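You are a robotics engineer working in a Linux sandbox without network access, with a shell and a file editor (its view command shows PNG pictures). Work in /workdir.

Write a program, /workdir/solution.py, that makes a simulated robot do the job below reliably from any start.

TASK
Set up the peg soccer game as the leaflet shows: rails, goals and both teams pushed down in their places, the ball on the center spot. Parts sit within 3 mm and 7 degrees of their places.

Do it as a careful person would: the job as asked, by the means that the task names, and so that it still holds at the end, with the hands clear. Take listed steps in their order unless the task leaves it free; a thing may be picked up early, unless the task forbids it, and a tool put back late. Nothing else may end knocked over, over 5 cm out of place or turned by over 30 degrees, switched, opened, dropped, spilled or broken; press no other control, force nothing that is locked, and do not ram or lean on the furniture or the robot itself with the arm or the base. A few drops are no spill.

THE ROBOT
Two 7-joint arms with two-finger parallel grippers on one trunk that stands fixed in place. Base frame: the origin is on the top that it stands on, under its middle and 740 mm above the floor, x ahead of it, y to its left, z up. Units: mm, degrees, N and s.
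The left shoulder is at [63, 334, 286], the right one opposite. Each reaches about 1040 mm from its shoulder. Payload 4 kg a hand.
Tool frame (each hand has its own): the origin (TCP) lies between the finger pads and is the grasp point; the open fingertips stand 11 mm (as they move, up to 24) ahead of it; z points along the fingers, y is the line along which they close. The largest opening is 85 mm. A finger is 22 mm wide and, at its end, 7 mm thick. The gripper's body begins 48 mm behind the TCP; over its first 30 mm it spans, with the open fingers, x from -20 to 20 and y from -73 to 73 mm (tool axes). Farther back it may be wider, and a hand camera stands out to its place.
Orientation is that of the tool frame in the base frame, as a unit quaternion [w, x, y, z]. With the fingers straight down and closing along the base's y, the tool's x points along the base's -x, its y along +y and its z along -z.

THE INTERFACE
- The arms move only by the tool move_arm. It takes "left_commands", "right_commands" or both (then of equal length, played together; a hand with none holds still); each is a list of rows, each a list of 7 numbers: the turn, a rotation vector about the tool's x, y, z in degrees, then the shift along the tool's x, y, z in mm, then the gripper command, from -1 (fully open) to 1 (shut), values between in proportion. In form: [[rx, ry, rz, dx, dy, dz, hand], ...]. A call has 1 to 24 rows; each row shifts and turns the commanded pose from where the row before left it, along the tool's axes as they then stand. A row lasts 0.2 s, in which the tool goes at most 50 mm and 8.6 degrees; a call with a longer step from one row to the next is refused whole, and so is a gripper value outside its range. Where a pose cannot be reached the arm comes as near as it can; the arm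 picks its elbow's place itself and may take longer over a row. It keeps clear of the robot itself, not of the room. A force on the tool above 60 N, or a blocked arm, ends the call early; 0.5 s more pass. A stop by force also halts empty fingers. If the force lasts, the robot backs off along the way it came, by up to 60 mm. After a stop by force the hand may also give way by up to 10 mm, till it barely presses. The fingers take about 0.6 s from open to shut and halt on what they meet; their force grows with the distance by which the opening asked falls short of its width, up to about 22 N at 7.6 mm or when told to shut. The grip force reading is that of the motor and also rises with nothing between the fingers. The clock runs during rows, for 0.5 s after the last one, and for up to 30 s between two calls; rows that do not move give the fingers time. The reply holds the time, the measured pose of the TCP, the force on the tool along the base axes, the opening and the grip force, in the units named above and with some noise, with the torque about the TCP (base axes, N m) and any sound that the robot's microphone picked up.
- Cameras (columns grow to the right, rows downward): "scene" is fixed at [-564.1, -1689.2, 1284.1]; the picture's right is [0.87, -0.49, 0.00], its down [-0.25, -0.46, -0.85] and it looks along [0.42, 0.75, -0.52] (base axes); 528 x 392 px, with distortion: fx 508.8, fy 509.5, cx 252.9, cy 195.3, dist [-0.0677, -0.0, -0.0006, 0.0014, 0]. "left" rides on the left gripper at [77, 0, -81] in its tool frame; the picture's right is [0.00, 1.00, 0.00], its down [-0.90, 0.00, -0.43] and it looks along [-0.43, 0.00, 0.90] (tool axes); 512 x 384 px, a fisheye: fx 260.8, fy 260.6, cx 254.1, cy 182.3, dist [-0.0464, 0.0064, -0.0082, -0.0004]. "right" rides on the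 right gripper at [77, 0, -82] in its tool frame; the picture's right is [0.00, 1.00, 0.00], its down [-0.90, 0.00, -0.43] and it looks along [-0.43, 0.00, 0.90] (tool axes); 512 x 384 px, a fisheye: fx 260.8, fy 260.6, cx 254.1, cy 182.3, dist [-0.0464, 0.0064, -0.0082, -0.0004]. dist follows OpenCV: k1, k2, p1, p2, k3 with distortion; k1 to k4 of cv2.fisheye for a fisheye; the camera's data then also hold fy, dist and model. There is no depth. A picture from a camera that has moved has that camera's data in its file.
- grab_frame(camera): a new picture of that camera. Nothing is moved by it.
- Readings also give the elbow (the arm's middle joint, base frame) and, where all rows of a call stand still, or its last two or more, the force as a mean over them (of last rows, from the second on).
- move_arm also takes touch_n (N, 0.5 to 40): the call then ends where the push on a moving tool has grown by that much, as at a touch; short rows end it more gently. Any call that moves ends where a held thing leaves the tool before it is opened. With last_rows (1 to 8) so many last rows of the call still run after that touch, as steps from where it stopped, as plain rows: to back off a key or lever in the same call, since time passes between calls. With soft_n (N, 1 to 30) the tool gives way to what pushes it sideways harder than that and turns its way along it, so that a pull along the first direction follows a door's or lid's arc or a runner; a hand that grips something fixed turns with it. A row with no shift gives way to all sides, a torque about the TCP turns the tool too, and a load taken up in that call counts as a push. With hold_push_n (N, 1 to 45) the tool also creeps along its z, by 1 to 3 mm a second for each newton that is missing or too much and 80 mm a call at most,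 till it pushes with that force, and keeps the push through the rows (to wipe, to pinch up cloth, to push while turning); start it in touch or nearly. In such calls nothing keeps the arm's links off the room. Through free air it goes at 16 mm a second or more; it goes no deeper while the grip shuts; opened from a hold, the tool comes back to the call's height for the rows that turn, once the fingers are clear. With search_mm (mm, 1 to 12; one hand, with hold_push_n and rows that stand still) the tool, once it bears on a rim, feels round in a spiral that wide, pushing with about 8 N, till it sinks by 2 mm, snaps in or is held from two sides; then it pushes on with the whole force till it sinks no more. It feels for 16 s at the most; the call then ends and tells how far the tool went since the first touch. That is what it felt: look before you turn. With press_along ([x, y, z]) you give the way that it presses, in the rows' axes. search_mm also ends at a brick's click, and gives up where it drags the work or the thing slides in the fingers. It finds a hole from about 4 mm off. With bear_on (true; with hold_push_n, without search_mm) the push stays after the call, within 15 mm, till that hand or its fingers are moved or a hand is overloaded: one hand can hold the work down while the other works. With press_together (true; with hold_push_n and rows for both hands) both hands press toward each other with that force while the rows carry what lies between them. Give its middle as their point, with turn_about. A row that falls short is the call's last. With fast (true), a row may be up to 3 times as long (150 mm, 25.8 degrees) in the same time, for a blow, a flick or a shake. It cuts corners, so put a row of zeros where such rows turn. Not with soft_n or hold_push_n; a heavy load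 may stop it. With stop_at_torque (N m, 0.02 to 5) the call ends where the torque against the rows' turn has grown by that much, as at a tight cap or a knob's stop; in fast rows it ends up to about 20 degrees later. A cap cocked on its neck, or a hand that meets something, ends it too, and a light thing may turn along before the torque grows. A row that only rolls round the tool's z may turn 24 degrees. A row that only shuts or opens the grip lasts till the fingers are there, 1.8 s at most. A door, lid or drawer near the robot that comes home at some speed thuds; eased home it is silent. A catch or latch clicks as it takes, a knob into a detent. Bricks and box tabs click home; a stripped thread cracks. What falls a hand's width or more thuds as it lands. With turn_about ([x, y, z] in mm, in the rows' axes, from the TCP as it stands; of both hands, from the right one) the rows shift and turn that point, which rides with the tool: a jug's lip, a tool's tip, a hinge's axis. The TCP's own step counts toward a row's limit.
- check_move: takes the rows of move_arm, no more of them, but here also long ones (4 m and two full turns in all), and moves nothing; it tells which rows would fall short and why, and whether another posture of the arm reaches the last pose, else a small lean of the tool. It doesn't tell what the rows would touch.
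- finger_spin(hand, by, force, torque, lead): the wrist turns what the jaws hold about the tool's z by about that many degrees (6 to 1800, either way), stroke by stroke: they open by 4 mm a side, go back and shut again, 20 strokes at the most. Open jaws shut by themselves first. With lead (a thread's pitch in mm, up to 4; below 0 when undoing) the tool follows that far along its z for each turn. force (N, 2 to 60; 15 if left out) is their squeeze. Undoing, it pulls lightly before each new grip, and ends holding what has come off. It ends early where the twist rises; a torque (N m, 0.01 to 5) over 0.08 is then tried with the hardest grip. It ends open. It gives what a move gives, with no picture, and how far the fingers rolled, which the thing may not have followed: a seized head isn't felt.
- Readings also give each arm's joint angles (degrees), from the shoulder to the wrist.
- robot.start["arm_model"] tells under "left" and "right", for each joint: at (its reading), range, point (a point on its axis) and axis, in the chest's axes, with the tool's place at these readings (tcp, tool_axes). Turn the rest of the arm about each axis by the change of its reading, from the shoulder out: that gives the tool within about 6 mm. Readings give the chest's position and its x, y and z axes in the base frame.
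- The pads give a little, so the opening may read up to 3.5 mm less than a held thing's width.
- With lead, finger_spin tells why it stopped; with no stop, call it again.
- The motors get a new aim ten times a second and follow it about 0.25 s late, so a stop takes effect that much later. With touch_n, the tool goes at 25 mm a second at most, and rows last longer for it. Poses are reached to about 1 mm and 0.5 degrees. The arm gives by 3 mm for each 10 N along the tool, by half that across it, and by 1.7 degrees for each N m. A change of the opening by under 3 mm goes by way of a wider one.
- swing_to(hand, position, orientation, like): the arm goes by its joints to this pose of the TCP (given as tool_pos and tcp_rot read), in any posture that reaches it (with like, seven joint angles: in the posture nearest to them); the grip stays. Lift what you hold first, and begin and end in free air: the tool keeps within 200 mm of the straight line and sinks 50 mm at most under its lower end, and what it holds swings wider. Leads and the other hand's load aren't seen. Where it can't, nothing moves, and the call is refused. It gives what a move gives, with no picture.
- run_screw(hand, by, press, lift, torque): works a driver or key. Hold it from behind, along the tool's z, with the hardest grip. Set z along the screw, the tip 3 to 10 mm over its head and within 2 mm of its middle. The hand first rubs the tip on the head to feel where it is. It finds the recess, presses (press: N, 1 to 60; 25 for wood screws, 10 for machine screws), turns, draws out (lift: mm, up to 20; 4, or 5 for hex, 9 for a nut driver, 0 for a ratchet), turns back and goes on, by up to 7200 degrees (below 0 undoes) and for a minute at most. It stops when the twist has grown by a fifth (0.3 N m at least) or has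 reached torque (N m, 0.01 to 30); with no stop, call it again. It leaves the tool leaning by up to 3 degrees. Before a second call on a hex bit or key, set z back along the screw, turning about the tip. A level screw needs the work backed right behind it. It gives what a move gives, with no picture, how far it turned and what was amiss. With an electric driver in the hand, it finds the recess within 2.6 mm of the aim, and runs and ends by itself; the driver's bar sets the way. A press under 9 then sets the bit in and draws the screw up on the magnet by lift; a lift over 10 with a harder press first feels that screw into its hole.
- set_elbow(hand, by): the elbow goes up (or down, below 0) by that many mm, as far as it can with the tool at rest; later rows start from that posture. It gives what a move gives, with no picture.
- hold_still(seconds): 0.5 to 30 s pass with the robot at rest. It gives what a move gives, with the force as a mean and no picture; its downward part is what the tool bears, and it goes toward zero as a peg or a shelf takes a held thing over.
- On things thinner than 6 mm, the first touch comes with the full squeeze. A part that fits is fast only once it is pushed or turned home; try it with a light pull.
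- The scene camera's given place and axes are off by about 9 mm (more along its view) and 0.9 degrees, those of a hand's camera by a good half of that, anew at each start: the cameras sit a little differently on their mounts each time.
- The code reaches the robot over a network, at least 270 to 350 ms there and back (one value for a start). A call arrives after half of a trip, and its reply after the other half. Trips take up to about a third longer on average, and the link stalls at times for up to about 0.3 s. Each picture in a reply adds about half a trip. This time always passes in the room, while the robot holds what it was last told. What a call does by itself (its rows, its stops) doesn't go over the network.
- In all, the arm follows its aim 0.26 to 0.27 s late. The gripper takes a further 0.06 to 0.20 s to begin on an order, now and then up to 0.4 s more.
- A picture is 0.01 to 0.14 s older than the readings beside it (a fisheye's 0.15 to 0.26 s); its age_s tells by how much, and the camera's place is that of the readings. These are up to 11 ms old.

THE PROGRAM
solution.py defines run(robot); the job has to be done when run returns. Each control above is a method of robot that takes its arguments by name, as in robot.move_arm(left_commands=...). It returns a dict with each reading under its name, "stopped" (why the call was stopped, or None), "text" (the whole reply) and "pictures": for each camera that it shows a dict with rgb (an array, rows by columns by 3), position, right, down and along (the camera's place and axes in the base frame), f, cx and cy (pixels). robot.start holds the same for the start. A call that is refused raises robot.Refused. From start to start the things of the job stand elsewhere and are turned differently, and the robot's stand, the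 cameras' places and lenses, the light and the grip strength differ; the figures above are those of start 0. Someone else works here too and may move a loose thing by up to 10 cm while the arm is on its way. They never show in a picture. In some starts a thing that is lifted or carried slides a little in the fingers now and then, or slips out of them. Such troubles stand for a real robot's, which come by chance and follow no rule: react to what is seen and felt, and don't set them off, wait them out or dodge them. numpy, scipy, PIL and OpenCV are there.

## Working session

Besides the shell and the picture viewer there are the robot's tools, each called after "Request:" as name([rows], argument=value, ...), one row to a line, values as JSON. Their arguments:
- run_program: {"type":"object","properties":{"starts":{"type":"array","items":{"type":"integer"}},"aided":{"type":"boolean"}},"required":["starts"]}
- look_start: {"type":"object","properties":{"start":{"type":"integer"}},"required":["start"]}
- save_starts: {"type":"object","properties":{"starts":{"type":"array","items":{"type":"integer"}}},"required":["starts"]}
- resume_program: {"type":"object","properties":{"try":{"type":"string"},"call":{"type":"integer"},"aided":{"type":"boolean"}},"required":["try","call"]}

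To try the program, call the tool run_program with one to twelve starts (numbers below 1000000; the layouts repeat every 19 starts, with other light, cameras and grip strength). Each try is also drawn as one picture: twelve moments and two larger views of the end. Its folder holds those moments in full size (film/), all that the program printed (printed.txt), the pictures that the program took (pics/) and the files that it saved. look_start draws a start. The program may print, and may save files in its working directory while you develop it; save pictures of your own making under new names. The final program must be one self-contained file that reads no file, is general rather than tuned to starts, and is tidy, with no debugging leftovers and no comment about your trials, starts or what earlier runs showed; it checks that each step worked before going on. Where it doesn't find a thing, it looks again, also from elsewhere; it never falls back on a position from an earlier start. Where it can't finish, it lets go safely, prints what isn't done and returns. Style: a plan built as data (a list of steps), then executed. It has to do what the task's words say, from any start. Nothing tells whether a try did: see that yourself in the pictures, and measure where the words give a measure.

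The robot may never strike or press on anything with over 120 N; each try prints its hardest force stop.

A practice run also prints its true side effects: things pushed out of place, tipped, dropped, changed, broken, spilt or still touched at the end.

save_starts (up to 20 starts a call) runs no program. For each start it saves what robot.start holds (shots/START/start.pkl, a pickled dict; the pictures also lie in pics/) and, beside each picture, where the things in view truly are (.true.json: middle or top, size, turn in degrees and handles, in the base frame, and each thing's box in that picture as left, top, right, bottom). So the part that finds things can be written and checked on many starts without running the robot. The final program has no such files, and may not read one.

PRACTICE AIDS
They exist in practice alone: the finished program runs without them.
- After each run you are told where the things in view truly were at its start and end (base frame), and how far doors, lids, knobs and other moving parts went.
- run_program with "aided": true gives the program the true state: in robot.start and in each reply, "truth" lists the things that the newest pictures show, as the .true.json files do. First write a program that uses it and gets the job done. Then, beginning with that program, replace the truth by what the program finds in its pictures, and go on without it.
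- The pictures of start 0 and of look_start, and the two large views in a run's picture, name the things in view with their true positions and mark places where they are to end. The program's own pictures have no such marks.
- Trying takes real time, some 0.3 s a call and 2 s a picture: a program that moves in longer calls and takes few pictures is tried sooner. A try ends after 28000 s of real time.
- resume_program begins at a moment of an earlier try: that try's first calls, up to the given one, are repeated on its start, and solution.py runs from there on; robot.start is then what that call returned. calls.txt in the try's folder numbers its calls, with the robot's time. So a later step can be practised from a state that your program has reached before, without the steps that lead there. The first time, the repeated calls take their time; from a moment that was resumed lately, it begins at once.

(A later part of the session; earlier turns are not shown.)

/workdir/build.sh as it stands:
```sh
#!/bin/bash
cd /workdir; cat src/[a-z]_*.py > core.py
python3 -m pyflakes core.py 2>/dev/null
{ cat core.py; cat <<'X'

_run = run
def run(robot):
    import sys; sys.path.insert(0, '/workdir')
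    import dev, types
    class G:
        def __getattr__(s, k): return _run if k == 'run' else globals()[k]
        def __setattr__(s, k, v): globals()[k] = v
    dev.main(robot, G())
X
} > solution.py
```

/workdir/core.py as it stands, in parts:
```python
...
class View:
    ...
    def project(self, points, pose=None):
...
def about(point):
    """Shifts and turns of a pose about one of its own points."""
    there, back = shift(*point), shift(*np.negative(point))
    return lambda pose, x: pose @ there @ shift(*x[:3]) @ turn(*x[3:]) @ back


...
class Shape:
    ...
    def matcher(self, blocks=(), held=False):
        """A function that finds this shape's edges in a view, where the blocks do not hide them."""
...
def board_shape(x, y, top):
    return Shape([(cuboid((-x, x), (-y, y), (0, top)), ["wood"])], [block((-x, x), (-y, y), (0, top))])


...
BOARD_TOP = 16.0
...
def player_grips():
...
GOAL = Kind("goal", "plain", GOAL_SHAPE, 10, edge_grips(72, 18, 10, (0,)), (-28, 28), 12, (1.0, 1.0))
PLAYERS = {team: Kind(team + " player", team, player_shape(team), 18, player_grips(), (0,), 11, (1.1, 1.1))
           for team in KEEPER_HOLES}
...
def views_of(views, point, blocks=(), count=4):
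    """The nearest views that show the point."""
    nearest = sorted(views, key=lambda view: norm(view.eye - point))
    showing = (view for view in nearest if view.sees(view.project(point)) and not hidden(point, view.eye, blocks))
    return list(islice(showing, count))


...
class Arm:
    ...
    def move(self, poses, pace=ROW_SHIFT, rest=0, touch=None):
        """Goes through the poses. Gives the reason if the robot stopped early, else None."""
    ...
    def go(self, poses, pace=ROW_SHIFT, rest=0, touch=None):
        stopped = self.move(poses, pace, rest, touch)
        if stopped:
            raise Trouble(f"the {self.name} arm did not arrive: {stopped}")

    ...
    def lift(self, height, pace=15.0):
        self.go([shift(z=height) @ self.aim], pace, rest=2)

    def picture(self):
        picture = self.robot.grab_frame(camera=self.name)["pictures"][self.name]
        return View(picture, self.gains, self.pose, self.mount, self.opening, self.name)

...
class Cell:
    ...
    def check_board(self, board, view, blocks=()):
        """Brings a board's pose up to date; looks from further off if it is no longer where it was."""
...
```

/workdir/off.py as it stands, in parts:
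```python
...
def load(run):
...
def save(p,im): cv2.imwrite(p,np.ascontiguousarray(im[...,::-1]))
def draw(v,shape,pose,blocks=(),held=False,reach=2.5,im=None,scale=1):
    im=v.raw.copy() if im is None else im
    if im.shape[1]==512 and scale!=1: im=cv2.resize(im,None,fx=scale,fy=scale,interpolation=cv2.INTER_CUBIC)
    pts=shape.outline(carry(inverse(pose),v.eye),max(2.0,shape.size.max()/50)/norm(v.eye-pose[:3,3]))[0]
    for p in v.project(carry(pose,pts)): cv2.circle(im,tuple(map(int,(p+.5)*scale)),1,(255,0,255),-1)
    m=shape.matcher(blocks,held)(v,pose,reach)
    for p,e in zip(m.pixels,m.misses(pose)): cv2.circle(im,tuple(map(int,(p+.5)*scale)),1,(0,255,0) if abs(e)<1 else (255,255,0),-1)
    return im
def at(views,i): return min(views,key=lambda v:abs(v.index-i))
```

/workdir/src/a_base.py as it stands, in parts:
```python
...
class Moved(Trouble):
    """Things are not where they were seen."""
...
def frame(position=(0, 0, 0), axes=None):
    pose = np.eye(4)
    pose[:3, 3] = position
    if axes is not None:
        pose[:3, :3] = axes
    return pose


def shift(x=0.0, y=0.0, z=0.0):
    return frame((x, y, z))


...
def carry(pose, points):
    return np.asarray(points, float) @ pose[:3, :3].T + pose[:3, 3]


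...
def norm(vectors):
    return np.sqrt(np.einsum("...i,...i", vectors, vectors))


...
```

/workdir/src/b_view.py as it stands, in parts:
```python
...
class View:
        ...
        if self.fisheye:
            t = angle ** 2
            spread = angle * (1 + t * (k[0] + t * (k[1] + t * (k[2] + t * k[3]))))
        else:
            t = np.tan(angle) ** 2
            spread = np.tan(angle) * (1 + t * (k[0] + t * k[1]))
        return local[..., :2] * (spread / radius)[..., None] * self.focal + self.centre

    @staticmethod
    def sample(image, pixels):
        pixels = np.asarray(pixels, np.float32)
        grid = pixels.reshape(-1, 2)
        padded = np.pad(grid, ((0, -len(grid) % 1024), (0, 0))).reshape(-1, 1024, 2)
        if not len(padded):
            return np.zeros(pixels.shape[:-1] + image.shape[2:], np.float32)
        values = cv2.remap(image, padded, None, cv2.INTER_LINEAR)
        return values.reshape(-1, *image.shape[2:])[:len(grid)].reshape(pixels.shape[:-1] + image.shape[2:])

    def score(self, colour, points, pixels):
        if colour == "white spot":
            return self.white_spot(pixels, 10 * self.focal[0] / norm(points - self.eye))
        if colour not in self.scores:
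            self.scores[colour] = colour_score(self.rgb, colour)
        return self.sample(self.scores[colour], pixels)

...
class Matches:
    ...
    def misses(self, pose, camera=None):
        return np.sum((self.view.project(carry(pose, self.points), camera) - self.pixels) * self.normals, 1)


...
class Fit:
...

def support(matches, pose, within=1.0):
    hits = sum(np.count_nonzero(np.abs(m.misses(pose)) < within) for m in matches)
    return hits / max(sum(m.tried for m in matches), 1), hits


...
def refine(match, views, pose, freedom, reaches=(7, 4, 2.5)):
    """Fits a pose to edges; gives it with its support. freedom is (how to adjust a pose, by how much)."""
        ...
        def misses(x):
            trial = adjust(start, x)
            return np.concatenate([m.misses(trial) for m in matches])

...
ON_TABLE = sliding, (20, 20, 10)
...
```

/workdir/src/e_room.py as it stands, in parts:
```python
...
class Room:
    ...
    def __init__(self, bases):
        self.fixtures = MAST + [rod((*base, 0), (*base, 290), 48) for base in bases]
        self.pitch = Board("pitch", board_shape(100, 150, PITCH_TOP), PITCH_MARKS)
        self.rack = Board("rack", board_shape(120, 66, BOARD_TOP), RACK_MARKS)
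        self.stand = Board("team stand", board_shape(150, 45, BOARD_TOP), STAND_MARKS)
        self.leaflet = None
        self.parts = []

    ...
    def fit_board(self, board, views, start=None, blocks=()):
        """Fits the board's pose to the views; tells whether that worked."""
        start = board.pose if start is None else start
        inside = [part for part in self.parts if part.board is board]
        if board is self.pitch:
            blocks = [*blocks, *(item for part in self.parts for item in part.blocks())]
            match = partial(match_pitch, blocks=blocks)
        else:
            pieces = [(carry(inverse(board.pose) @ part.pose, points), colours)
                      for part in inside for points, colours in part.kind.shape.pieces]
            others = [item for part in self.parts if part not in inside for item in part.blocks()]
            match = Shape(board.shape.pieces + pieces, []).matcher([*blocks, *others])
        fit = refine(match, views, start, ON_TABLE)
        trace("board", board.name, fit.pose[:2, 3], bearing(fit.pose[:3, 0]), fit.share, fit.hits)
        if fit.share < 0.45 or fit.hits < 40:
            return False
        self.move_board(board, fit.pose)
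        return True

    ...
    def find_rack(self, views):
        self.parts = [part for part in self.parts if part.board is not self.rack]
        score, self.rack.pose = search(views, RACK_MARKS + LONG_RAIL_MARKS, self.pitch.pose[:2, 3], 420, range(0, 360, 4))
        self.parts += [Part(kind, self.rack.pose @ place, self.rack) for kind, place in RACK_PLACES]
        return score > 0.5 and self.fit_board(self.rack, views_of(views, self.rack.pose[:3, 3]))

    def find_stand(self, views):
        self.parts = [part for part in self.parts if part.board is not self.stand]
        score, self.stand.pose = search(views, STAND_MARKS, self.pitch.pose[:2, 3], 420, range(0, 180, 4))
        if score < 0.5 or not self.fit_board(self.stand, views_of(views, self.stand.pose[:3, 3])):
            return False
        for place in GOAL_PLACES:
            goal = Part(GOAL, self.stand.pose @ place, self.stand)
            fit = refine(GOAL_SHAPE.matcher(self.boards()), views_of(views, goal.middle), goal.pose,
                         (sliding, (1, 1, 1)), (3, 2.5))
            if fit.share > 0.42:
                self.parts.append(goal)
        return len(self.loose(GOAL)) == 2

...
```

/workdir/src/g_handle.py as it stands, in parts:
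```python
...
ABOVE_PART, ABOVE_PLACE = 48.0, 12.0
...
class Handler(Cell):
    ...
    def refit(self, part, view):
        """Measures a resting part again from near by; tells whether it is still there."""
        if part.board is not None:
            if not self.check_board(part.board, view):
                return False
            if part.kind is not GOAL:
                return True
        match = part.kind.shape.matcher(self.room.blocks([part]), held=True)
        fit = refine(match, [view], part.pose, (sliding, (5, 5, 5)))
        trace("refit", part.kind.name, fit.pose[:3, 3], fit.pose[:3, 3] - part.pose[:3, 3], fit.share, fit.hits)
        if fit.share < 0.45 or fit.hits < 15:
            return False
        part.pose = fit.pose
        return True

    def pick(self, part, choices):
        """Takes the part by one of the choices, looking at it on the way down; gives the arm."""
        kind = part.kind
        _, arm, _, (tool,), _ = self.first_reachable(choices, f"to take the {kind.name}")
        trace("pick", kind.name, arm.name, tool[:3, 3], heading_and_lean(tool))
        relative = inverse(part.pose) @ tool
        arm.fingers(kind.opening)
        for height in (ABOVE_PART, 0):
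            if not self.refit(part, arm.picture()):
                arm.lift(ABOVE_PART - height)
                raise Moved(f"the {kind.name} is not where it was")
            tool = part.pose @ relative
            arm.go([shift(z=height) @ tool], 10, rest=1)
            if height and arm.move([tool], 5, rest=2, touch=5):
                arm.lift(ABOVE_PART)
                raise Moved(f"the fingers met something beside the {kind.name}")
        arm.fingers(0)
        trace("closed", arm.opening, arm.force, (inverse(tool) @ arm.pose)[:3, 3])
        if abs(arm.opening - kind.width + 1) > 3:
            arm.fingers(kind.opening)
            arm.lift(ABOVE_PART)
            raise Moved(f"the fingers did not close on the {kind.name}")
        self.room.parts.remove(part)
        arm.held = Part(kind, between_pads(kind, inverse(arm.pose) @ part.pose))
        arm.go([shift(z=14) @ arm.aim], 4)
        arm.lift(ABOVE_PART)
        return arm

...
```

```bash
cd /workdir && python3 - <<'E'
def sub(p,a,b):
    s=open(p).read(); assert a in s,(p,a); open(p,'w').write(s.replace(a,b))
sub('src/e_room.py','board_shape(120, 66, BOARD_TOP)','board_shape(120, 64.8, BOARD_TOP)')
sub('src/b_view.py','''def support(matches, pose, within=1.0):
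    hits = sum(np.count_nonzero(np.abs(m.misses(pose)) < within) for m in matches)
''','''def support(matches, pose):
    """The share and number of the visible model points that are within a pixel or 0.6 mm of their edge."""
    hits = sum(np.count_nonzero(np.abs(m.misses(pose)) < np.maximum(1, 0.6 * m.view.scale_at(carry(pose, m.points))))
               for m in matches)
''')
sub('src/b_view.py','''    @staticmethod
    def sample(''','''    def scale_at(self, points):
        """Pixels per mm."""
        return self.focal[0] / norm(points - self.eye)

    @staticmethod
    def sample(''')
sub('src/b_view.py','10 * self.focal[0] / norm(points - self.eye)','10 * self.scale_at(points)')
sub('src/e_room.py','''        start = board.pose if start is None else start
        inside''','''        start, freedom = (board.pose, (sliding, (2, 2, 1.5))) if start is None else (start, ON_TABLE)
        inside''')
sub('src/e_room.py','fit = refine(match, views, start, ON_TABLE)','fit = refine(match, views, start, freedom)')
sub('src/e_room.py','self.fit_board(self.rack, views_of(views, self.rack.pose[:3, 3]))','self.fit_board(self.rack, views_of(views, self.rack.pose[:3, 3]), self.rack.pose)')
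sub('src/e_room.py','self.fit_board(self.stand, views_of(views, self.stand.pose[:3, 3]))','self.fit_board(self.stand, views_of(views, self.stand.pose[:3, 3]), self.stand.pose)')
sub('src/g_handle.py','''        if part.board is not None:
            if not self.check_board(part.board, view):
                return False
            if part.kind is not GOAL:
                return True
''','''        if part.board is not None:
            return self.check_board(part.board, view)
''')
sub('src/g_handle.py','''        for height in (ABOVE_PART, 0):
            if not self.refit(part, arm.picture()):
                arm.lift(ABOVE_PART - height)
                raise Moved(f"the {kind.name} is not where it was")
            tool = part.pose @ relative
            arm.go([shift(z=height) @ tool], 10, rest=1)
            if height and arm.move([tool], 5, rest=2, touch=5):
                arm.lift(ABOVE_PART)
                raise Moved(f"the fingers met something beside the {kind.name}")
''','''        if not self.refit(part, arm.picture()):
            raise Moved(f"the {kind.name} is not where it was")
        tool = part.pose @ relative
        arm.go([shift(z=ABOVE_PART) @ tool], 10, rest=1)
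        if arm.move([tool], 5, rest=2, touch=5):
            arm.lift(ABOVE_PART)
            raise Moved(f"the fingers met something beside the {kind.name}")
        if part.board is None:
            if not self.refit(part, arm.picture()):
                arm.lift(ABOVE_PART)
                raise Moved(f"the {kind.name} is not between the fingers")
            tool = part.pose @ relative
            arm.go([tool], 10, rest=1)
''')
E
./build.sh
```

```text
(no output)
```

Request:
run_program(starts=[0,3,10,13], aided=true)

```text
start 0: the program ran to its end; ended at 1236 s after 623 calls; force stops 0; side effects: none; picture: runs/013_start0/film.png
truly, at the start (base frame, mm): long rail middle [326.0, 268.0, 27.0], turned -1.0 degrees; end rail middle [325.0, 200.0, 20.0], turned -1.0 degrees; white goal middle [290.0, -259.0, 40.0], turned -90.0 degrees; red peg player middle [334.0, -341.0, 27.0], turned -130.0 degrees; red peg player middle [586.0, -279.0, 27.0], turned 138.0 degrees; red peg player middle [223.0, -309.0, 27.0], turned -10.0 degrees; long rail middle [327.0, 302.0, 27.0], turned -1.0 degrees; end rail middle [325.0, 234.0, 20.0], turned -1.0 degrees; white goal middle [290.0, -211.0, 40.0], turned -90.0 degrees; blue peg player middle [168.0, 62.0, 27.0], turned 178.0 degrees; blue peg player middle [41.0, -157.0, 27.0], turned 93.0 degrees; blue peg player middle [220.0, -48.0, 27.0], turned -56.0 degrees; blue peg player middle [658.0, -281.0, 27.0], turned 82.0 degrees; white wooden ball middle [432.0, -306.0, 10.0], turned 159.0 degrees; peg soccer leaflet middle [629.0, -5.0, 133.0], turned -90.0 degrees; soccer pitch middle [365.0, -5.0, 9.0], turned -90.0 degrees
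truly, at the end (base frame, mm): long rail middle [450.0, -4.0, 29.0], turned -90.0 degrees; end rail middle [365.0, 130.0, 34.0], turned 0.0 degrees; white goal middle [365.0, -120.0, 42.0], turned -90.0 degrees; red peg player middle [365.0, -45.0, 34.0], turned -50.0 degrees; red peg player middle [413.0, 55.0, 34.0], turned 177.0 degrees; red peg player middle [365.0, 80.0, 34.0], turned 145.0 degrees; red peg player middle [317.0, 15.0, 34.0], turned -34.0 degrees; long rail middle [280.0, -5.0, 29.0], turned -90.0 degrees; end rail middle [364.0, -139.0, 34.0], turned -180.0 degrees; white goal middle [365.0, 110.0, 42.0], turned -90.0 degrees; blue peg player middle [365.0, -90.0, 34.0], turned 90.0 degrees; blue peg player middle [317.0, -65.0, 34.0], turned 80.0 degrees; blue peg player middle [413.0, -25.0, 34.0], turned 24.0 degrees; blue peg player middle [365.0, 35.0, 34.0], turned 141.0 degrees; soccer pitch middle [365.0, -5.0, 9.0], turned -90.0 degrees; rail stand middle [325.0, 250.0, 8.0], turned -91.0 degrees
solution.py:180: RuntimeWarning: Mean of empty slice.
  span = (norm(group[:, :3] - group[:, :3].mean(0)) + group[:, 3]).max()
  ret = um.true_divide(
CRASH tion.py", line 180, in gaps
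    span = (norm(group[:, :3] - group[:, :3].mean(0)) + group[:, 3]).max()
    return umr_maximum(a, axis, None, out, keepdims, initial, where)
ValueError: zero-size array to reduction operation maximum which has no identity

start 3: the program ran to its end; ended at 996 s after 486 calls; force stops 0; side effects: none; picture: runs/013_start3/film.png
truly, at the start (base frame, mm): long rail middle [370.0, 271.0, 27.0], turned 7.0 degrees; end rail middle [379.0, 203.0, 20.0], turned 7.0 degrees; white goal middle [290.0, -259.0, 40.0], turned -90.0 degrees; red peg player middle [491.0, -138.0, 27.0], turned -88.0 degrees; red peg player middle [544.0, -247.0, 27.0], turned 153.0 degrees; red peg player middle [436.0, -365.0, 27.0], turned -75.0 degrees; red peg player middle [387.0, -362.0, 27.0], turned -147.0 degrees; long rail middle [366.0, 304.0, 27.0], turned 7.0 degrees; end rail middle [375.0, 237.0, 20.0], turned 7.0 degrees; white goal middle [290.0, -211.0, 40.0], turned -90.0 degrees; blue peg player middle [159.0, -180.0, 27.0], turned 79.0 degrees; blue peg player middle [175.0, -257.0, 27.0], turned -94.0 degrees; blue peg player middle [351.0, -305.0, 27.0], turned -57.0 degrees; blue peg player middle [158.0, -300.0, 27.0], turned -144.0 degrees; white wooden ball middle [325.0, -347.0, 10.0], turned -141.0 degrees; peg soccer leaflet middle [629.0, -5.0, 133.0], turned -90.0 degrees
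truly, at the end (base frame, mm): long rail middle [450.0, -4.0, 29.0], turned 90.0 degrees; end rail middle [365.0, 130.0, 34.0], turned 0.0 degrees; white goal middle [366.0, -120.0, 42.0], turned -90.0 degrees; red peg player middle [365.0, 80.0, 34.0], turned 6.0 degrees; red peg player middle [317.0, 15.0, 34.0], turned -130.0 degrees; red peg player middle [365.0, -45.0, 34.0], turned -23.0 degrees; red peg player middle [413.0, 56.0, 34.0], turned -104.0 degrees; long rail middle [280.0, -4.0, 29.0], turned -90.0 degrees; end rail middle [365.0, -139.0, 34.0], turned 0.0 degrees; white goal middle [365.0, 110.0, 42.0], turned -90.0 degrees; blue peg player middle [317.0, -65.0, 34.0], turned 130.0 degrees; blue peg player middle [413.0, -24.0, 34.0], turned -77.0 degrees; blue peg player middle [365.0, -90.0, 34.0], turned -28.0 degrees; blue peg player middle [365.0, 35.0, 34.0], turned -140.0 degrees; white wooden ball middle [325.0, -347.0, 10.0], turned -141.0 degrees; soccer pitch middle [365.0, -5.0, 9.0], turned -90.0 degrees
solution.py:180: RuntimeWarning: Mean of empty slice.
  span = (norm(group[:, :3] - group[:, :3].mean(0)) + group[:, 3]).max()
  ret = um.true_divide(
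CRASH tion.py", line 180, in gaps
    span = (norm(group[:, :3] - group[:, :3].mean(0)) + group[:, 3]).max()
    return umr_maximum(a, axis, None, out, keepdims, initial, where)
ValueError: zero-size array to reduction operation maximum which has no identity

start 10: the program ran to its end; ended at 874 s after 428 calls; force stops 0; side effects: none; picture: runs/013_start10/film.png
truly, at the start (base frame, mm): long rail middle [301.0, 261.0, 27.0], turned -7.0 degrees; end rail middle [293.0, 193.0, 20.0], turned -7.0 degrees; white goal middle [264.0, -257.0, 40.0], turned -91.0 degrees; red peg player middle [451.0, -353.0, 27.0], turned 0.0 degrees; red peg player middle [163.0, -143.0, 27.0], turned 79.0 degrees; red peg player middle [174.0, -9.0, 27.0], turned 7.0 degrees; red peg player middle [499.0, -79.0, 27.0], turned -115.0 degrees; long rail middle [305.0, 294.0, 27.0], turned -7.0 degrees; end rail middle [297.0, 227.0, 20.0], turned -7.0 degrees; white goal middle [265.0, -209.0, 40.0], turned -91.0 degrees; blue peg player middle [498.0, -144.0, 27.0], turned 163.0 degrees; blue peg player middle [390.0, -362.0, 27.0], turned 81.0 degrees; blue peg player middle [464.0, -312.0, 27.0], turned -89.0 degrees; blue peg player middle [296.0, -387.0, 27.0], turned 109.0 degrees; white wooden ball middle [180.0, -282.0, 10.0], turned -8.0 degrees; peg soccer leaflet middle [629.0, -5.0, 133.0], turned -90.0 degrees
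truly, at the end (base frame, mm): long rail middle [450.0, -5.0, 29.0], turned -90.0 degrees; end rail middle [365.0, 130.0, 34.0], turned 0.0 degrees; white goal middle [365.0, -120.0, 42.0], turned -90.0 degrees; red peg player middle [365.0, -45.0, 34.0], turned 47.0 degrees; red peg player middle [413.0, 55.0, 34.0], turned 121.0 degrees; red peg player middle [317.0, 15.0, 34.0], turned -18.0 degrees; red peg player middle [365.0, 80.0, 34.0], turned -48.0 degrees; long rail middle [280.0, -5.0, 29.0], turned -90.0 degrees; end rail middle [365.0, -140.0, 34.0], turned 180.0 degrees; white goal middle [366.0, 110.0, 42.0], turned -90.0 degrees; blue peg player middle [365.0, -90.0, 34.0], turned 115.0 degrees; blue peg player middle [413.0, -25.0, 34.0], turned 162.0 degrees; blue peg player middle [317.0, -65.0, 34.0], turned 26.0 degrees; blue peg player middle [365.0, 35.0, 34.0], turned -178.0 degrees; white wooden ball middle [180.0, -282.0, 10.0], turned -8.0 degrees; soccer pitch middle [365.0, -5.0, 9.0], turned -90.0 degrees
solution.py:180: RuntimeWarning: Mean of empty slice.
  span = (norm(group[:, :3] - group[:, :3].mean(0)) + group[:, 3]).max()
  ret = um.true_divide(
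CRASH tion.py", line 180, in gaps
    span = (norm(group[:, :3] - group[:, :3].mean(0)) + group[:, 3]).max()
    return umr_maximum(a, axis, None, out, keepdims, initial, where)
ValueError: zero-size array to reduction operation maximum which has no identity

start 13: the program ran to its end; ended at 1017 s after 516 calls; force stops 0; side effects: none; picture: runs/013_start13/film.png
truly, at the start (base frame, mm): long rail middle [378.0, 295.0, 27.0], turned -1.0 degrees; end rail middle [376.0, 227.0, 20.0], turned -1.0 degrees; white goal middle [290.0, -259.0, 40.0], turned -90.0 degrees; red peg player middle [203.0, -31.0, 27.0], turned -85.0 degrees; red peg player middle [152.0, -274.0, 27.0], turned 28.0 degrees; red peg player middle [545.0, -261.0, 27.0], turned 16.0 degrees; red peg player middle [296.0, -336.0, 27.0], turned -140.0 degrees; long rail middle [378.0, 329.0, 27.0], turned -1.0 degrees; end rail middle [377.0, 261.0, 20.0], turned -1.0 degrees; white goal middle [290.0, -211.0, 40.0], turned -90.0 degrees; blue peg player middle [406.0, -349.0, 27.0], turned 75.0 degrees; blue peg player middle [166.0, 23.0, 27.0], turned 74.0 degrees; blue peg player middle [91.0, -115.0, 27.0], turned 17.0 degrees; blue peg player middle [229.0, 6.0, 27.0], turned -151.0 degrees; white wooden ball middle [152.0, -207.0, 10.0], turned 59.0 degrees; peg soccer leaflet middle [629.0, -5.0, 133.0], turned -90.0 degrees
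truly, at the end (base frame, mm): long rail middle [450.0, -5.0, 29.0], turned 90.0 degrees; end rail middle [366.0, 130.0, 34.0], turned 0.0 degrees; white goal middle [365.0, -120.0, 42.0], turned -90.0 degrees; red peg player middle [365.0, 80.0, 34.0], turned -12.0 degrees; red peg player middle [317.0, 15.0, 34.0], turned 18.0 degrees; red peg player middle [413.0, 55.0, 34.0], turned 80.0 degrees; red peg player middle [365.0, -45.0, 34.0], turned -99.0 degrees; long rail middle [280.0, -4.0, 29.0], turned -90.0 degrees; end rail middle [365.0, -140.0, 34.0], turned 0.0 degrees; white goal middle [366.0, 110.0, 42.0], turned -90.0 degrees; blue peg player middle [413.0, -25.0, 34.0], turned -179.0 degrees; blue peg player middle [365.0, -90.0, 34.0], turned 95.0 degrees; blue peg player middle [317.0, -65.0, 34.0], turned -1.0 degrees; blue peg player middle [396.0, 35.0, 27.0], turned -90.0 degrees; white wooden ball middle [152.0, -207.0, 10.0], turned 59.0 degrees; rail stand middle [377.0, 278.0, 8.0], turned -90.0 degrees
Stopped: no hand can get there to take the blue player. Not done: blue player at (0, 40), ball on the center spot.
```

```bash
cd /workdir && sed -n '/=== step end rail at the red/,$p' runs/013_start0/trace.txt | cut -c1-170
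```

```text
[124 t282 c67] === step end rail at the red end
[126 t288 c68] pick end rail right [325.1  200.03  44.49] (178.48 [ 0. -0.])
[128 t290 c68] board rack [325.95 251.29] -1.28 0.83 59
[131 t296 c68] closed 6.50 [ 0.01 -0.11  0.07] [-0.39  0.01 -0.21]
[142 t314 c70] shown 0.81 385 [ 0.09 -0.2   0.58] [-0.49  0.01 -0.22]
[147 t325 c71] board pitch [365.23  -5.16] 0.08 0.89 323
[147 t325 c71] own view 0.63 89 0.40 [-0.12  0.02 -0.01]
[150 t335 c71] touch 0.49 [0.17 0.18] 0.15 [0.7 1.3 0.9] [ 0.04  0.06 -0.06]
[151 t336 c71]   push 0.65 [-0.1  0.7  1.2] [ 0.01  0.05 -0.06]
[155 t341 c71] board pitch [365.52  -5.3 ] 0.10 0.86 325
[155 t341 c71] in place end rail at the red end 0.68 138 1.21
[155 t341 c71] === step end rail at the blue end
[157 t346 c72] pick end rail right [325.57 234.29  44.49] (178.72 [ 0. -0.])
[159 t347 c72] board rack [325.72 250.82] -1.44 0.85 57
[162 t354 c72] closed 6.40 [-0.13  0.17  0.15] [-0.03 -0.93  0.29]
[173 t372 c73] shown 0.81 390 [-0.05 -0.03  0.25] [-0.11  0.01 -0.22]
[179 t388 c74] board pitch [364.79  -5.29] 0.06 0.86 308
[179 t388 c74] own view 0.68 96 1.07 [-0.18 -0.37  0.17]
[182 t397 c74] touch 0.50 [0.93 0.29] -0.05 [-0.  -0.2  0.4] [ 0.02 -0.01 -0.01]
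[183 t399 c74]   push 0.50 [-0.9  0.6  0.4] [-0.04  0.02 -0.02]
[187 t404 c75] board pitch [364.91  -5.04] 0.06 0.82 311
[187 t404 c75] in place end rail at the blue end 0.68 136 0.63
[187 t404 c75] === step goal at the red end
[192 t422 c76] trouble: the left arm did not arrive: the arm fell short
[194 t425 c77] pick goal left [ 290.08 -211.79   82.45] (0.12 [-0. -0.])
[196 t426 c77] board team stand [ 365.03 -234.99] -0.12 1.00 65
[199 t433 c77] closed 9.80 [-0.52 -0.41  1.59] [ 2.71 -1.63 -0.55]
[204 t442 c77] board pitch [365.31  -5.23] 0.04 0.95 352
[204 t442 c77] own view 0.73 91 0.62 [-0.18  0.42 -0.2 ]
[206 t448 c78] touch 0.04 [-0.21 -0.63] -0.04 [0.4 0.1 0.7] [ 0.02 -0.02  0.04]
[207 t450 c78]   push 0.04 [-1.   0.1  0.6] [ 0.01 -0.02  0.05]
[211 t454 c78] board pitch [365.09  -5.53] 0.08 0.91 352
[211 t454 c78] in place goal at the red end 1.00 109 0.76
[211 t454 c78] === step goal at the blue end
[213 t460 c78] pick goal left [ 289.98 -258.83   82.45] (-0.12 [-0.  0.])
[215 t462 c78] board team stand [ 365.52 -234.16] -0.25 1.00 67
[218 t468 c78] closed 10.10 [ 0.07 -0.13  0.25] [ 1.59 -0.44 -0.85]
[223 t476 c79] board pitch [365.18  -5.15] 0.07 0.83 305
[223 t476 c79] own view 0.86 108 1.05 [ 0.95 -0.08 -0.22]
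[225 t482 c79] touch 0.06 [ 0.36 -0.61] 0.05 [-0.4 -0.7  1. ] [0.01 0.05 0.03]
[226 t484 c79]   push -0.00 [-0.6  0.5 -0. ] [ 0.    0.06 -0.01]
[230 t489 c79] board pitch [364.99  -5.12] 0.07 0.83 319
[230 t489 c79] in place goal at the blue end 0.97 104 0.76
[230 t489 c79] === step red player at (0, 85)
[232 t495 c81] pick red player left [123.7  -39.16  41.81] (-12.81 [2.22 9.75])
[234 t496 c81] refit red player [121.57 -38.43   0.  ] [-0.4   0.34  0.  ] 0.82 47
[237 t502 c81] refit red player [121.38 -38.3    0.  ] [-0.18  0.12  0.  ] 0.86 57
[239 t505 c81] closed 18.20 [-0.26  0.17  0.15] [ 0.94 -1.01  0.35]
[244 t513 c81] board pitch [364.92  -5.  ] 0.08 0.93 188
[244 t513 c81] own view 0.50 33 0.50 [0.46 0.17 0.08]
[246 t518 c81] touch -0.40 [0.41 0.1 ] -0.14 [-1.81 -1.92  0.1 ] [-0.04 -0.01 -0.02]
[247 t520 c81]   push -0.40 [-1.5  -0.85  0.2 ] [-0.03  0.    0.  ]
[251 t525 c82] board pitch [364.89  -5.02] 0.09 0.89 196
[251 t525 c82] in place red player at (0, 85) 0.78 39 0.28
[251 t525 c82] === step red player at (-48, 20)
[253 t532 c84] pick red player left [ 223.37 -309.22   40.27] (-120.72 [0. 0.])
[255 t534 c84] refit red player [ 222.99 -308.72    0.  ] [-0.38  0.5   0.  ] 0.77 43
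[258 t539 c84] refit red player [ 222.72 -308.94    0.  ] [-0.28 -0.22  0.  ] 0.84 52
[260 t542 c84] closed 18.00 [-0.12  0.03 -0.2 ] [-0.83  0.05 -0.93]
[265 t551 c84] board pitch [364.92  -4.71] 0.03 0.81 158
[265 t551 c84] own view 0.69 42 0.70 [ 0.55  0.36 -0.17]
[267 t557 c84] touch -0.30 [ 0.63 -0.09] 0.19 [-0.84 -0.13 -0.  ] [0.01 0.04 0.01]
[268 t558 c84]   push -0.30 [0.21 0.46 0.9 ] [-0.01  0.06  0.02]
[272 t563 c85] board pitch [365.17  -4.94] 0.02 0.77 184
[272 t563 c85] in place red player at (-48, 20) 0.67 35 0.22
[272 t563 c85] === step red player at (48, 60)
[277 t582 c89] pick red player right [ 585.62 -278.77   40.27] (-54.27 [-0.  0.])
[279 t583 c89] refit red player [ 585.71 -278.96    0.  ] [ 0.09 -0.18  0.  ] 0.83 44
[282 t588 c89] refit red player [ 585.15 -278.78    0.  ] [-0.55  0.18  0.  ] 0.76 47
[284 t591 c89] closed 17.70 [ 0.   -0.17  0.21] [-0.27 -0.42  1.17]
[289 t600 c89] board pitch [364.7   -5.56] 0.03 0.90 163
[289 t600 c89] own view 0.43 26 0.54 [ 0.32  0.24 -0.32]
[297 t614 c93] shown 0.50 55 [ 0.2   0.39 -0.24] [ 0.2  -0.49  0.03]
[302 t627 c94] board pitch [365.07  -5.29] 0.01 0.88 168
[302 t627 c94] own view 0.52 31 0.55 [ 0.52  0.11 -0.12]
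[304 t631 c94] touch 9.25 [ 0.18 -0.43] 0.09 [3.09 0.35 0.1 ] [ 0.02 -0.09 -0.02]
[305 t633 c94]   push 9.16 [1.52 0.53 0.4 ] [-0.03 -0.06 -0.  ]
[308 t640 c94] touch -0.15 [ 0.23 -0.31] -0.03 [ 2.18 -0.66  1.5 ] [-0.   -0.08 -0.04]
[309 t641 c94]   push -0.14 [ 1.23 -0.97  0.7 ] [ 0.   -0.06  0.02]
[313 t646 c95] board pitch [364.93  -5.5 ] 0.01 0.88 196
[313 t646 c95] in place red player at (48, 60) 0.48 24 0.56
[313 t646 c95] === step red player at (0, -40)
[315 t654 c97] pick red player right [ 334.48 -341.27   40.27] (-64.24 [-0.  0.])
[317 t656 c97] refit red player [ 334.18 -341.26    0.  ] [-0.31  0.01  0.  ] 0.82 45
[320 t660 c97] refit red player [ 334.11 -340.94    0.  ] [-0.07  0.32  0.  ] 0.75 46
[322 t664 c97] closed 18.20 [0.06 0.27 0.06] [ 0.5  -0.   -0.33]
[327 t672 c97] board pitch [364.75  -5.19] 0.09 0.88 205
[327 t672 c97] own view 0.48 29 0.60 [ 0.55  0.19 -0.12]
[336 t687 c101] shown 0.47 52 [0.05 0.13 0.04] [ 0.23 -0.68 -0.  ]
[341 t699 c102] board pitch [364.95  -5.23] 0.11 0.83 215
[341 t699 c102] own view 0.55 33 0.62 [ 0.56  0.27 -0.01]
[343 t705 c102] touch -0.36 [-0.29 -0.41] -0.17 [ 0.01  1.02 -0.5 ] [ 0.02 -0.04  0.01]
[344 t707 c102]   push -0.36 [-0.68  0.15  0.3 ] [ 0.04 -0.03 -0.02]
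[348 t712 c102] board pitch [365.01  -5.12] 0.09 0.83 237
[348 t712 c102] in place red player at (0, -40) 0.69 33 0.87
[348 t712 c102] === step blue player at (0, -85)
[350 t718 c104] pick blue player right [219.51 -48.72  41.12] (11.94 [-7.13 33.72])
[352 t720 c105] refit blue player [200.67 -52.16   3.8 ] [-0.31  0.48  0.  ] 0.42 23
[358 t730 c105] found blue player [220.08 -48.39  27.15] 0.00 0.97
[358 t730 c105] found blue player [168.32  61.41  27.15] 0.00 0.86
[358 t730 c105] trouble: the blue player is not where it was
[360 t736 c108] pick blue player right [218.66 -47.32  41.81] (142.96 [-6.02 -7.98])
[362 t737 c108] refit blue player [220.02 -48.35   0.  ] [-0.06  0.04  0.  ] 0.72 41
[365 t742 c108] refit blue player [220.12 -48.61   0.  ] [ 0.1  -0.26  0.  ] 0.71 46
[367 t745 c108] closed 17.80 [-0.1  -0.06 -0.12] [0.13 0.36 0.09]
[372 t753 c108] board pitch [365.11  -5.17] 0.06 1.00 184
[372 t753 c108] own view 0.48 31 0.84 [ 0.64  0.43 -0.29]
[381 t769 c112] shown 0.52 56 [-0.11  0.15  1.04] [ 0.01 -2.34 -0.02]
[383 t778 c114] no way right [365.06 -90.06  70.7 ] (96.09 [-7.66 -0.81])
[386 t785 c114] own view 0.54 34 0.31 [ 0.21 -0.01 -0.22]
[388 t789 c115] lowered 1.10 [ 0.5 -0.2  0. ]
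[391 t794 c115] trouble: no hand can get there to put the blue player down
[393 t802 c117] pick blue player right [166.53  61.42  41.81] (179.61 [ -0.07 -10.  ])
[395 t804 c117] refit blue player [168.52  61.34   0.  ] [ 0.21 -0.07  0.  ] 0.74 43
[398 t808 c117] refit blue player [168.27  61.5    0.  ] [-0.25  0.15  0.  ] 0.77 51
[400 t812 c117] closed 17.80 [-0.17 -0.16  0.08] [-0.77 -0.19  1.46]
[402 t816 c119] no way right [365.13 -89.4   70.5 ] (96.06 [-10.04  -1.07])
[402 t816 c120] no way right [365.45 -89.43  70.5 ] (72.06 [-9.61  3.11])
[405 t822 c121] own view 0.57 37 1.11 [ 1.1   0.1  -0.08]
[407 t827 c121] lowered -0.10 [0.6 0.4 0.4]
[410 t832 c121] trouble: no hand can get there to put the blue player down
[412 t836 c123] pick blue player right [179.31  85.37  41.81] (-179.94 [  0.01 -10.  ])
[414 t838 c123] refit blue player [181.02  85.14   0.  ] [-0.07 -0.23  0.  ] 0.74 42
[417 t842 c123] refit blue player [181.55  85.18   0.  ] [0.53 0.05 0.  ] 0.75 49
[419 t846 c123] closed 18.10 [-0.31  0.   -0.06] [ 0.43  0.44 -0.17]
[424 t854 c124] board pitch [364.9   -5.19] 0.05 1.00 185
[424 t854 c124] own view 0.51 33 0.84 [ 0.49  0.46 -0.45]
[426 t859 c124] touch 8.51 [0.66 0.25] 0.12 [ 0.49 -1.06 -0.5 ] [-0.02 -0.01  0.01]
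[427 t862 c124]   push -0.19 [1.66 0.53 1.7 ] [ 0.03 -0.05  0.  ]
[431 t867 c124] board pitch [365.15  -4.94] 0.05 0.98 194
[431 t867 c124] in place blue player at (0, -85) 0.55 28 0.38
[431 t867 c124] === step blue player at (-48, -60)
[436 t889 c128] pick blue player left [  42.21 -157.15   40.27] (-4.31 [-0.  0.])
[438 t890 c128] refit blue player [  41.56 -156.67    0.  ] [-0.65  0.47  0.  ] 0.77 44
[441 t895 c128] refit blue player [  41.62 -156.85    0.  ] [ 0.06 -0.18  0.  ] 0.75 45
[443 t899 c128] closed 18.10 [-0.12  0.06 -0.21] [ 1.08 -0.55 -2.33]
[448 t907 c129] board pitch [364.75  -5.06] 0.08 0.86 242
[448 t907 c129] own view 0.44 27 0.49 [ 0.39  0.07 -0.25]
[456 t918 c131] shown 0.44 48 [ 0.43  0.16 -0.  ] [ 0.06 -1.04 -0.01]
[461 t931 c132] own view 0.56 34 0.57 [ 0.44  0.04 -0.31]
[463 t937 c132] lowered -0.21 [ 0.  -0.3  0.6]
[466 t942 c132] trouble: it is not clear how the blue player lies in the fingers
[468 t946 c134] pick blue player left [135.21 -60.71  40.27] (-11.92 [-0.  0.])
[470 t947 c134] refit blue player [135.53 -60.93   0.  ] [ 0.32 -0.22  0.  ] 0.81 47
[473 t952 c134] refit blue player [135.63 -60.74   0.  ] [0.1  0.19 0.  ] 0.77 48
[475 t956 c134] closed 18.30 [ 0.23 -0.03 -0.04] [-0.57 -0.26 -1.53]
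[480 t963 c134] board pitch [365.03  -5.01] 0.09 0.87 238
[480 t963 c134] own view 0.42 26 0.59 [0.57 0.14 0.07]
[488 t976 c137] shown 0.41 48 [0.66 0.03 0.07] [-0.11 -0.37 -0.01]
[493 t988 c138] own view 0.50 31 0.85 [0.82 0.21 0.05]
[495 t994 c138] lowered -0.50 [0.2 0.4 0.4]
[498 t998 c138] trouble: it is not clear how the blue player lies in the fingers
[500 t1002 c140] pick blue player left [ 180.95 -109.52   40.27] (-11.91 [-0.  0.])
[502 t1004 c140] refit blue player [ 180.73 -109.7     0.  ] [-0.22 -0.18  0.  ] 0.81 46
[505 t1009 c140] refit blue player [ 180.47 -109.6     0.  ] [-0.26  0.1   0.  ] 0.81 50
[507 t1012 c140] closed 18.20 [-0.36 -0.25 -0.11] [ 0.66 -0.78 -1.03]
[512 t1019 c140] board pitch [364.87  -5.25] 0.08 0.86 238
[512 t1019 c140] own view 0.47 29 0.59 [ 0.52 -0.06 -0.24]
[520 t1032 c144] shown 0.42 48 [5.16 0.4  3.61] [ -0.04 -25.17  -0.05]
[525 t1045 c145] own view 0.53 33 0.69 [ 0.59  0.17 -0.25]
[527 t1050 c145] lowered -0.10 [0.4 0.1 0.7]
[530 t1055 c145] trouble: it is not clear how the blue player lies in the fingers
[532 t1059 c146] pick blue player left [134.47 -62.99  40.27] (-11.92 [-0.  0.])
[534 t1060 c146] refit blue player [133.99 -62.47   0.  ] [-0.48  0.53  0.  ] 0.81 46
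[537 t1065 c146] refit blue player [133.98 -62.62   0.  ] [-0.01 -0.15  0.  ] 0.81 50
[539 t1069 c146] closed 17.80 [-0.11  0.01 -0.08] [ 0.33 -0.41  0.27]
[544 t1076 c147] board pitch [364.83  -5.29] 0.10 0.87 243
[544 t1076 c147] own view 0.44 28 0.48 [ 0.43 -0.1  -0.16]
[552 t1089 c150] shown 0.48 52 [0.97 0.47 0.08] [ 0.41 -1.37  0.01]
[557 t1101 c150] board pitch [364.84  -5.11] 0.09 0.85 238
[557 t1101 c150] own view 0.48 29 0.29 [ 0.23  0.05 -0.17]
[559 t1107 c150] touch -0.04 [-0.   -0.28] -0.15 [0.42 1.42 0.8 ] [ 0.07 -0.01  0.02]
[560 t1108 c150]   push -0.14 [0.2  0.04 0.5 ] [-0.01  0.01  0.  ]
[564 t1113 c150] board pitch [364.93  -5.14] 0.07 0.83 231
[564 t1113 c150] in place blue player at (-48, -60) 0.84 43 0.51
[564 t1113 c150] === step blue player at (48, -20)
[569 t1131 c154] pick blue player right [ 504.44 -355.09   40.27] (-83.94 [0. 0.])
[571 t1133 c154] refit blue player [ 504.31 -354.59    0.  ] [-0.13  0.5   0.  ] 0.81 44
[574 t1138 c154] refit blue player [ 504.33 -354.32    0.  ] [0.02 0.27 0.  ] 0.72 43
[576 t1141 c154] closed 17.80 [-0.01  0.07  0.12] [-1.63 -1.03 -0.53]
[581 t1149 c154] board pitch [364.76  -5.19] 0.10 0.79 77
[581 t1149 c155] own view 0.27 16 0.40 [ 0.08  0.24 -0.29]
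[590 t1164 c158] shown 0.51 55 [0.29 0.27 0.23] [ 0.11 -1.06  0.01]
[595 t1177 c159] board pitch [364.86  -5.35] 0.05 0.74 95
[595 t1177 c159] own view 0.34 20 0.21 [ 0.09  0.17 -0.08]
[597 t1183 c159] touch -0.15 [ 0.04 -0.38] 0.14 [2.1 1.7 1.5] [ 0.08 -0.07 -0.02]
[598 t1184 c159]   push -0.26 [1.81 2.27 0.6 ] [ 0.06 -0.   -0.04]
[602 t1189 c159] board pitch [365.    -5.02] 0.03 0.74 114
[602 t1189 c159] in place blue player at (48, -20) 0.51 25 0.77
[602 t1189 c159] === step blue player at (0, 40)
[602 t1189 c162] no way right [ 658.07 -280.61   88.27] (-129.19 [0. 0.])
[602 t1189 c163] no way right [ 658.07 -280.61   88.27] (-93.19 [0. 0.])
[602 t1189 c164] no way right [ 654.94 -282.19   90.57] (26.81 [  9.02 -17.85])
[602 t1189 c165] no way right [ 657.15 -284.     90.57] (-105.19 [19.3  -5.24])
[604 t1202 c166] pick blue player right [ 655.85 -283.33   42.57] (50.81 [ 15.5  -12.64])
[606 t1204 c166] refit blue player [ 658.1  -281.17    0.  ] [ 0.03 -0.56  0.  ] 0.61 28
[609 t1209 c166] refit blue player [ 657.98 -280.86    0.  ] [-0.12  0.32  0.  ] 0.67 32
[611 t1212 c166] closed 17.70 [-0.25 -0.1   0.07] [ 0.33  0.14 -0.45]
[616 t1222 c167] board pitch [365.1   -5.37] 0.03 0.76 92
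[616 t1222 c167] own view 0.83 39 0.38 [ 0.33  0.1  -0.14]
[618 t1228 c167] touch -0.31 [-0.86 -0.23] 0.11 [-0.1   0.98  0.3 ] [0.   0.04 0.04]
[619 t1230 c167]   push -0.31 [0.44 1.01 1.2 ] [ 0.03 -0.02  0.01]
[623 t1235 c167] board pitch [365.12  -5.25] 0.04 0.84 98
[623 t1235 c167] in place blue player at (0, 40) 0.86 38 0.70
[623 t1235 c167] === step ball on the center spot
Traceback (most recent call last):
  File "/workdir/dev.py", line 27, in main
    try: core.run(w)
         ~~~~~~~~^^^
  File "solution.py", line 1711, in run
    job.execute(plan)
    ~~~~~~~~~~~^^^^^^
  File "solution.py", line 1702, in execute
    persist(self.do, step, tries=5)
    ~~~~~~~^^^^^^^^^^^^^^^^^^^^^^^^
  File "solution.py", line 1340, in persist
    return action(*arguments)
  File "solution.py", line 1681, in do
    self.clear_place(step)
    ~~~~~~~~~~~~~~~~^^^^^^
  File "solution.py", line 1640, in clear_place
    if gaps([shift(z=height) for height in (0, 15, 30)], taken, part.blocks()).min() < 6:
       ~~~~^^^^^^^^^^^^^^^^^^^^^^^^^^^^^^^^^^^^^^^^^^^^^^^^^^^^^^^^^^^^^^^^^^^
  File "solution.py", line 180, in gaps
    span = (norm(group[:, :3] - group[:, :3].mean(0)) + group[:, 3]).max()
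ValueError: zero-size array to reduction operation maximum which has no identity
```

```bash
cd /workdir && sed -n '/=== step blue player at (0, -85)/,$p' runs/013_start13/trace.txt | cut -c1-170; grep -hE "trouble|STOP|SOUND" runs/013_start{3,10,13}/trace.txt
```

```text
[324 t651 c88] === step blue player at (0, -85)
[326 t658 c91] pick blue player right [230.55   5.8   41.81] (39.74 [-6.39  7.69])
[328 t659 c91] refit blue player [228.96   5.31   0.  ] [-0.22  0.64  0.  ] 0.75 42
[331 t664 c91] refit blue player [229.09   5.38   0.  ] [0.13 0.07 0.  ] 0.75 48
[333 t667 c91] closed 17.60 [-0.12  0.22 -0.19] [-0.45 -0.38 -0.42]
[335 t671 c92] no way right [365.37 -88.92  72.3 ] (84.11 [-10.05   1.04])
[335 t671 c93] no way right [364.79 -88.99  72.3 ] (108.11 [-9.6  -3.14])
[339 t682 c94] own view 0.52 33 0.99 [ 0.93  0.28 -0.12]
[341 t687 c95] lowered -0.30 [ 0.8 -0.7  0. ]
[344 t692 c95] trouble: no hand can get there to put the blue player down
[347 t703 c97] pick blue player right [167.4   22.91  41.81] (54.92 [-8.18  5.75])
[349 t704 c97] refit blue player [166.02  22.61   0.  ] [-0.35  1.16  0.  ] 0.74 42
[352 t709 c98] refit blue player [165.78  22.58   0.  ] [-0.25 -0.03  0.  ] 0.71 44
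[354 t712 c98] closed 17.90 [ 0.15  0.13 -0.42] [ 0.54 -0.2  -0.49]
[359 t720 c98] board pitch [365.22  -5.18] 0.08 0.97 194
[359 t720 c98] own view 0.44 28 0.72 [ 0.64  0.32 -0.04]
[367 t734 c101] shown 0.52 62 [0.34 0.24 0.64] [-0.01 -2.04  0.02]
[372 t748 c102] board pitch [365.05  -5.15] 0.08 0.98 194
[372 t748 c102] own view 0.42 26 0.40 [0.31 0.23 0.05]
[374 t753 c102] touch 0.67 [-0.09  0.21] -0.09 [-0.97 -0.3   0.7 ] [ 0.01  0.   -0.01]
[375 t755 c102]   push 0.67 [0.08 0.21 0.5 ] [-0.02  0.01  0.01]
[379 t760 c102] board pitch [364.91  -5.2 ] 0.06 0.94 206
[379 t760 c102] in place blue player at (0, -85) 0.67 34 0.34
[379 t760 c102] === step blue player at (-48, -60)
[384 t781 c105] pick blue player left [  91.7  -115.81   40.27] (-4.95 [-0.  0.])
[386 t782 c105] refit blue player [  91.41 -115.17    0.  ] [-0.29  0.64  0.  ] 0.79 44
[389 t787 c105] refit blue player [  91.3  -114.83    0.  ] [-0.11  0.34  0.  ] 0.70 42
[391 t790 c105] closed 17.90 [-0.03  0.26 -0.2 ] [-0.79 -0.85 -1.63]
[396 t798 c106] board pitch [364.37  -4.64] 0.40 0.81 229
[396 t798 c106] own view 0.49 29 0.70 [0.69 0.1  0.01]
[404 t811 c109] shown 0.47 54 [ 1.43  0.09 -2.06] [0.   1.26 0.01]
[409 t823 c109] board pitch [364.39  -4.27] 0.40 0.85 217
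[409 t823 c109] own view 0.53 32 0.35 [0.32 0.14 0.03]
[411 t828 c109] touch 6.56 [0.82 0.51] 0.07 [ 0.73 -0.66  0.7 ] [-0.01 -0.01  0.01]
[412 t830 c109]   push -1.94 [-0.45  0.78  0.7 ] [-0.01 -0.01  0.02]
[416 t836 c109] board pitch [364.57  -4.47] 0.40 0.85 228
[416 t836 c109] in place blue player at (-48, -60) 0.78 39 0.22
[416 t836 c109] === step blue player at (48, -20)
[421 t853 c113] pick blue player right [ 407.36 -348.77   40.27] (-84.35 [-0.  0.])
[423 t854 c113] refit blue player [ 406.51 -348.96    0.  ] [-0.84 -0.19  0.  ] 0.78 42
[426 t860 c113] refit blue player [ 406.18 -348.54    0.  ] [-0.33  0.42  0.  ] 0.73 43
[428 t863 c113] closed 17.40 [0.11 0.16 0.12] [0.22 0.76 0.67]
[433 t871 c114] board pitch [364.95  -5.07] 0.00 0.78 66
[433 t871 c114] own view 0.25 15 0.29 [ 0.08 -0.1  -0.23]
[442 t886 c117] shown 0.46 50 [-1.02  0.54  0.46] [0.34 0.04 0.01]
[447 t898 c117] board pitch [364.82  -5.17] 0.08 0.69 88
[447 t898 c117] own view 0.27 16 0.15 [ 0.04 -0.05 -0.11]
[449 t903 c118] touch 0.55 [-0.68 -0.22] -0.01 [-1.72  0.57  0.6 ] [-0.    0.03  0.04]
[450 t905 c118]   push 0.55 [-1.67  1.28  0.2 ] [0.03 0.03 0.01]
[454 t910 c118] board pitch [365.04  -5.23] 0.07 0.72 115
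[454 t910 c118] in place blue player at (48, -20) 0.60 30 0.77
[454 t910 c118] === step blue player at (0, 40)
[456 t917 c120] pick blue player right [ 595.63 -354.59   40.27] (-35.89 [-0.  0.])
[458 t919 c120] refit blue player [ 595.34 -354.5     0.  ] [-0.29  0.09  0.  ] 0.71 39
[461 t924 c120] refit blue player [ 595.63 -354.56    0.  ] [ 0.28 -0.06  0.  ] 0.72 42
[463 t927 c120] closed 17.80 [-0.13 -0.1   0.25] [-0.33  0.41 -0.63]
[467 t937 c121] STOP stopped in row 20 (right hand): the held thing left the tool; the commanded pose is now the measured one
[473 t945 c122] trouble: the part slipped out of the right hand
[516 t1017 c162] found ball [ 152.05 -206.94    9.71] 0.08 0.84
[516 t1017 c162] found blue player [395.65  34.67  27.  ] 90.00 0.62
[516 t1017 c166] trouble: no blue player can be taken
[516 t1017 c167] trouble: no hand can get there to take the blue player
[516 t1017 c169] trouble: no hand can get there to take the blue player
[516 t1017 c171] trouble: no hand can get there to take the blue player
[289 t618 c86] trouble: no hand can get there to put the red player down
[308 t652 c92] trouble: no hand can get there to put the red player down
[344 t692 c95] trouble: no hand can get there to put the blue player down
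[467 t937 c121] STOP stopped in row 20 (right hand): the held thing left the tool; the commanded pose is now the measured one
[473 t945 c122] trouble: the part slipped out of the right hand
[516 t1017 c166] trouble: no blue player can be taken
[516 t1017 c167] trouble: no hand can get there to take the blue player
[516 t1017 c169] trouble: no hand can get there to take the blue player
[516 t1017 c171] trouble: no hand can get there to take the blue player
```

```bash
cd /workdir && sed -i 's/v=View(r\[.pictures.\]\[h\],gains\[h\],pose,extra\[.mounts.\]\[h\],q\[h+._gripper_width.\])/v=View(r["pictures"][h],gains[h],pose,extra["mounts"][h],q[h+"_gripper_width"],h)/' off.py && cat >> off.py <<'E'
def true_pose(t):
    """pose of a player/ball from a truth entry (upright only)"""
    return t
def tool_at(log,i,h):
    for n,kw,r in log[i::-1]:
        if h+'_tool_pos' in r:
            w,x,y,z=r[h+'_tcp_rot']; return frame(r[h+'_tool_pos'],Rotation.from_quat([x,y,z,w]).as_matrix())
def crop(im,c,s=100,k=3):
    im=np.pad(im,((s*k,s*k),(s*k,s*k),(0,0))); x,y=(np.array(c)*k).astype(int)+s*k
    return im[y-s*k//2:y+s*k//2,x-s*k//2:x+s*k//2]
E
cat > t3.py <<'E'
from off import *
views,extra,log=load('runs/013_start0')
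print([t for t in log[448][2]['truth'] if 'player' in t['name']][:2])
ims=[]
for i,tilt in ((244,10),(265,0),(289,0),(448,0),(581,0),(616,20)):
    v=at(views,i); g=[g for c,g in player_grips() if abs(c-abs(tilt)/12)<1e-6]
    fits=[]
    for gg in g:
        f=refine(PLAYERS['red' if i<340 else 'blue'].shape.matcher(held=True),[v],v.tool@gg,(about((0,0,25)),(2,2,2,.3,2,.3))); fits.append(f)
    f=max(fits,key=lambda f:f.share); print(i,f.share,f.hits)
    im=draw(v,PLAYERS['red' if i<340 else 'blue'].shape,f.pose,held=True,scale=3)
    raw=cv2.resize(v.raw,None,fx=3,fy=3,interpolation=cv2.INTER_CUBIC)
    c=v.project(carry(f.pose,(0,0,30)))
    ims.append(np.vstack([crop(raw,c,140)[:,90:-90],crop(im,c,140)[:,90:-90]]))
save('v/m.png',np.hstack(ims))
E
python3 t3.py
```

```text
[{'name': 'red peg player', 'centre': [365.0, -45.0, 34.0], 'size': [18.0, 18.0, 54.0], 'yaw': -50.0, 'tilt': 0, 'foot_top_z': [7.0, 61.0]}, {'name': 'red peg player', 'centre': [413.0, 55.0, 34.0], 'size': [18.0, 18.0, 54.0], 'yaw': 177.0, 'tilt': 0, 'foot_top_z': [7.0, 61.0]}]
244 0.5522388059701493 37
265 0.7540983606557377 46
289 0.4838709677419355 30
448 0.5081967213114754 31
581 0.38333333333333336 23
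616 0.8775510204081632 43
```

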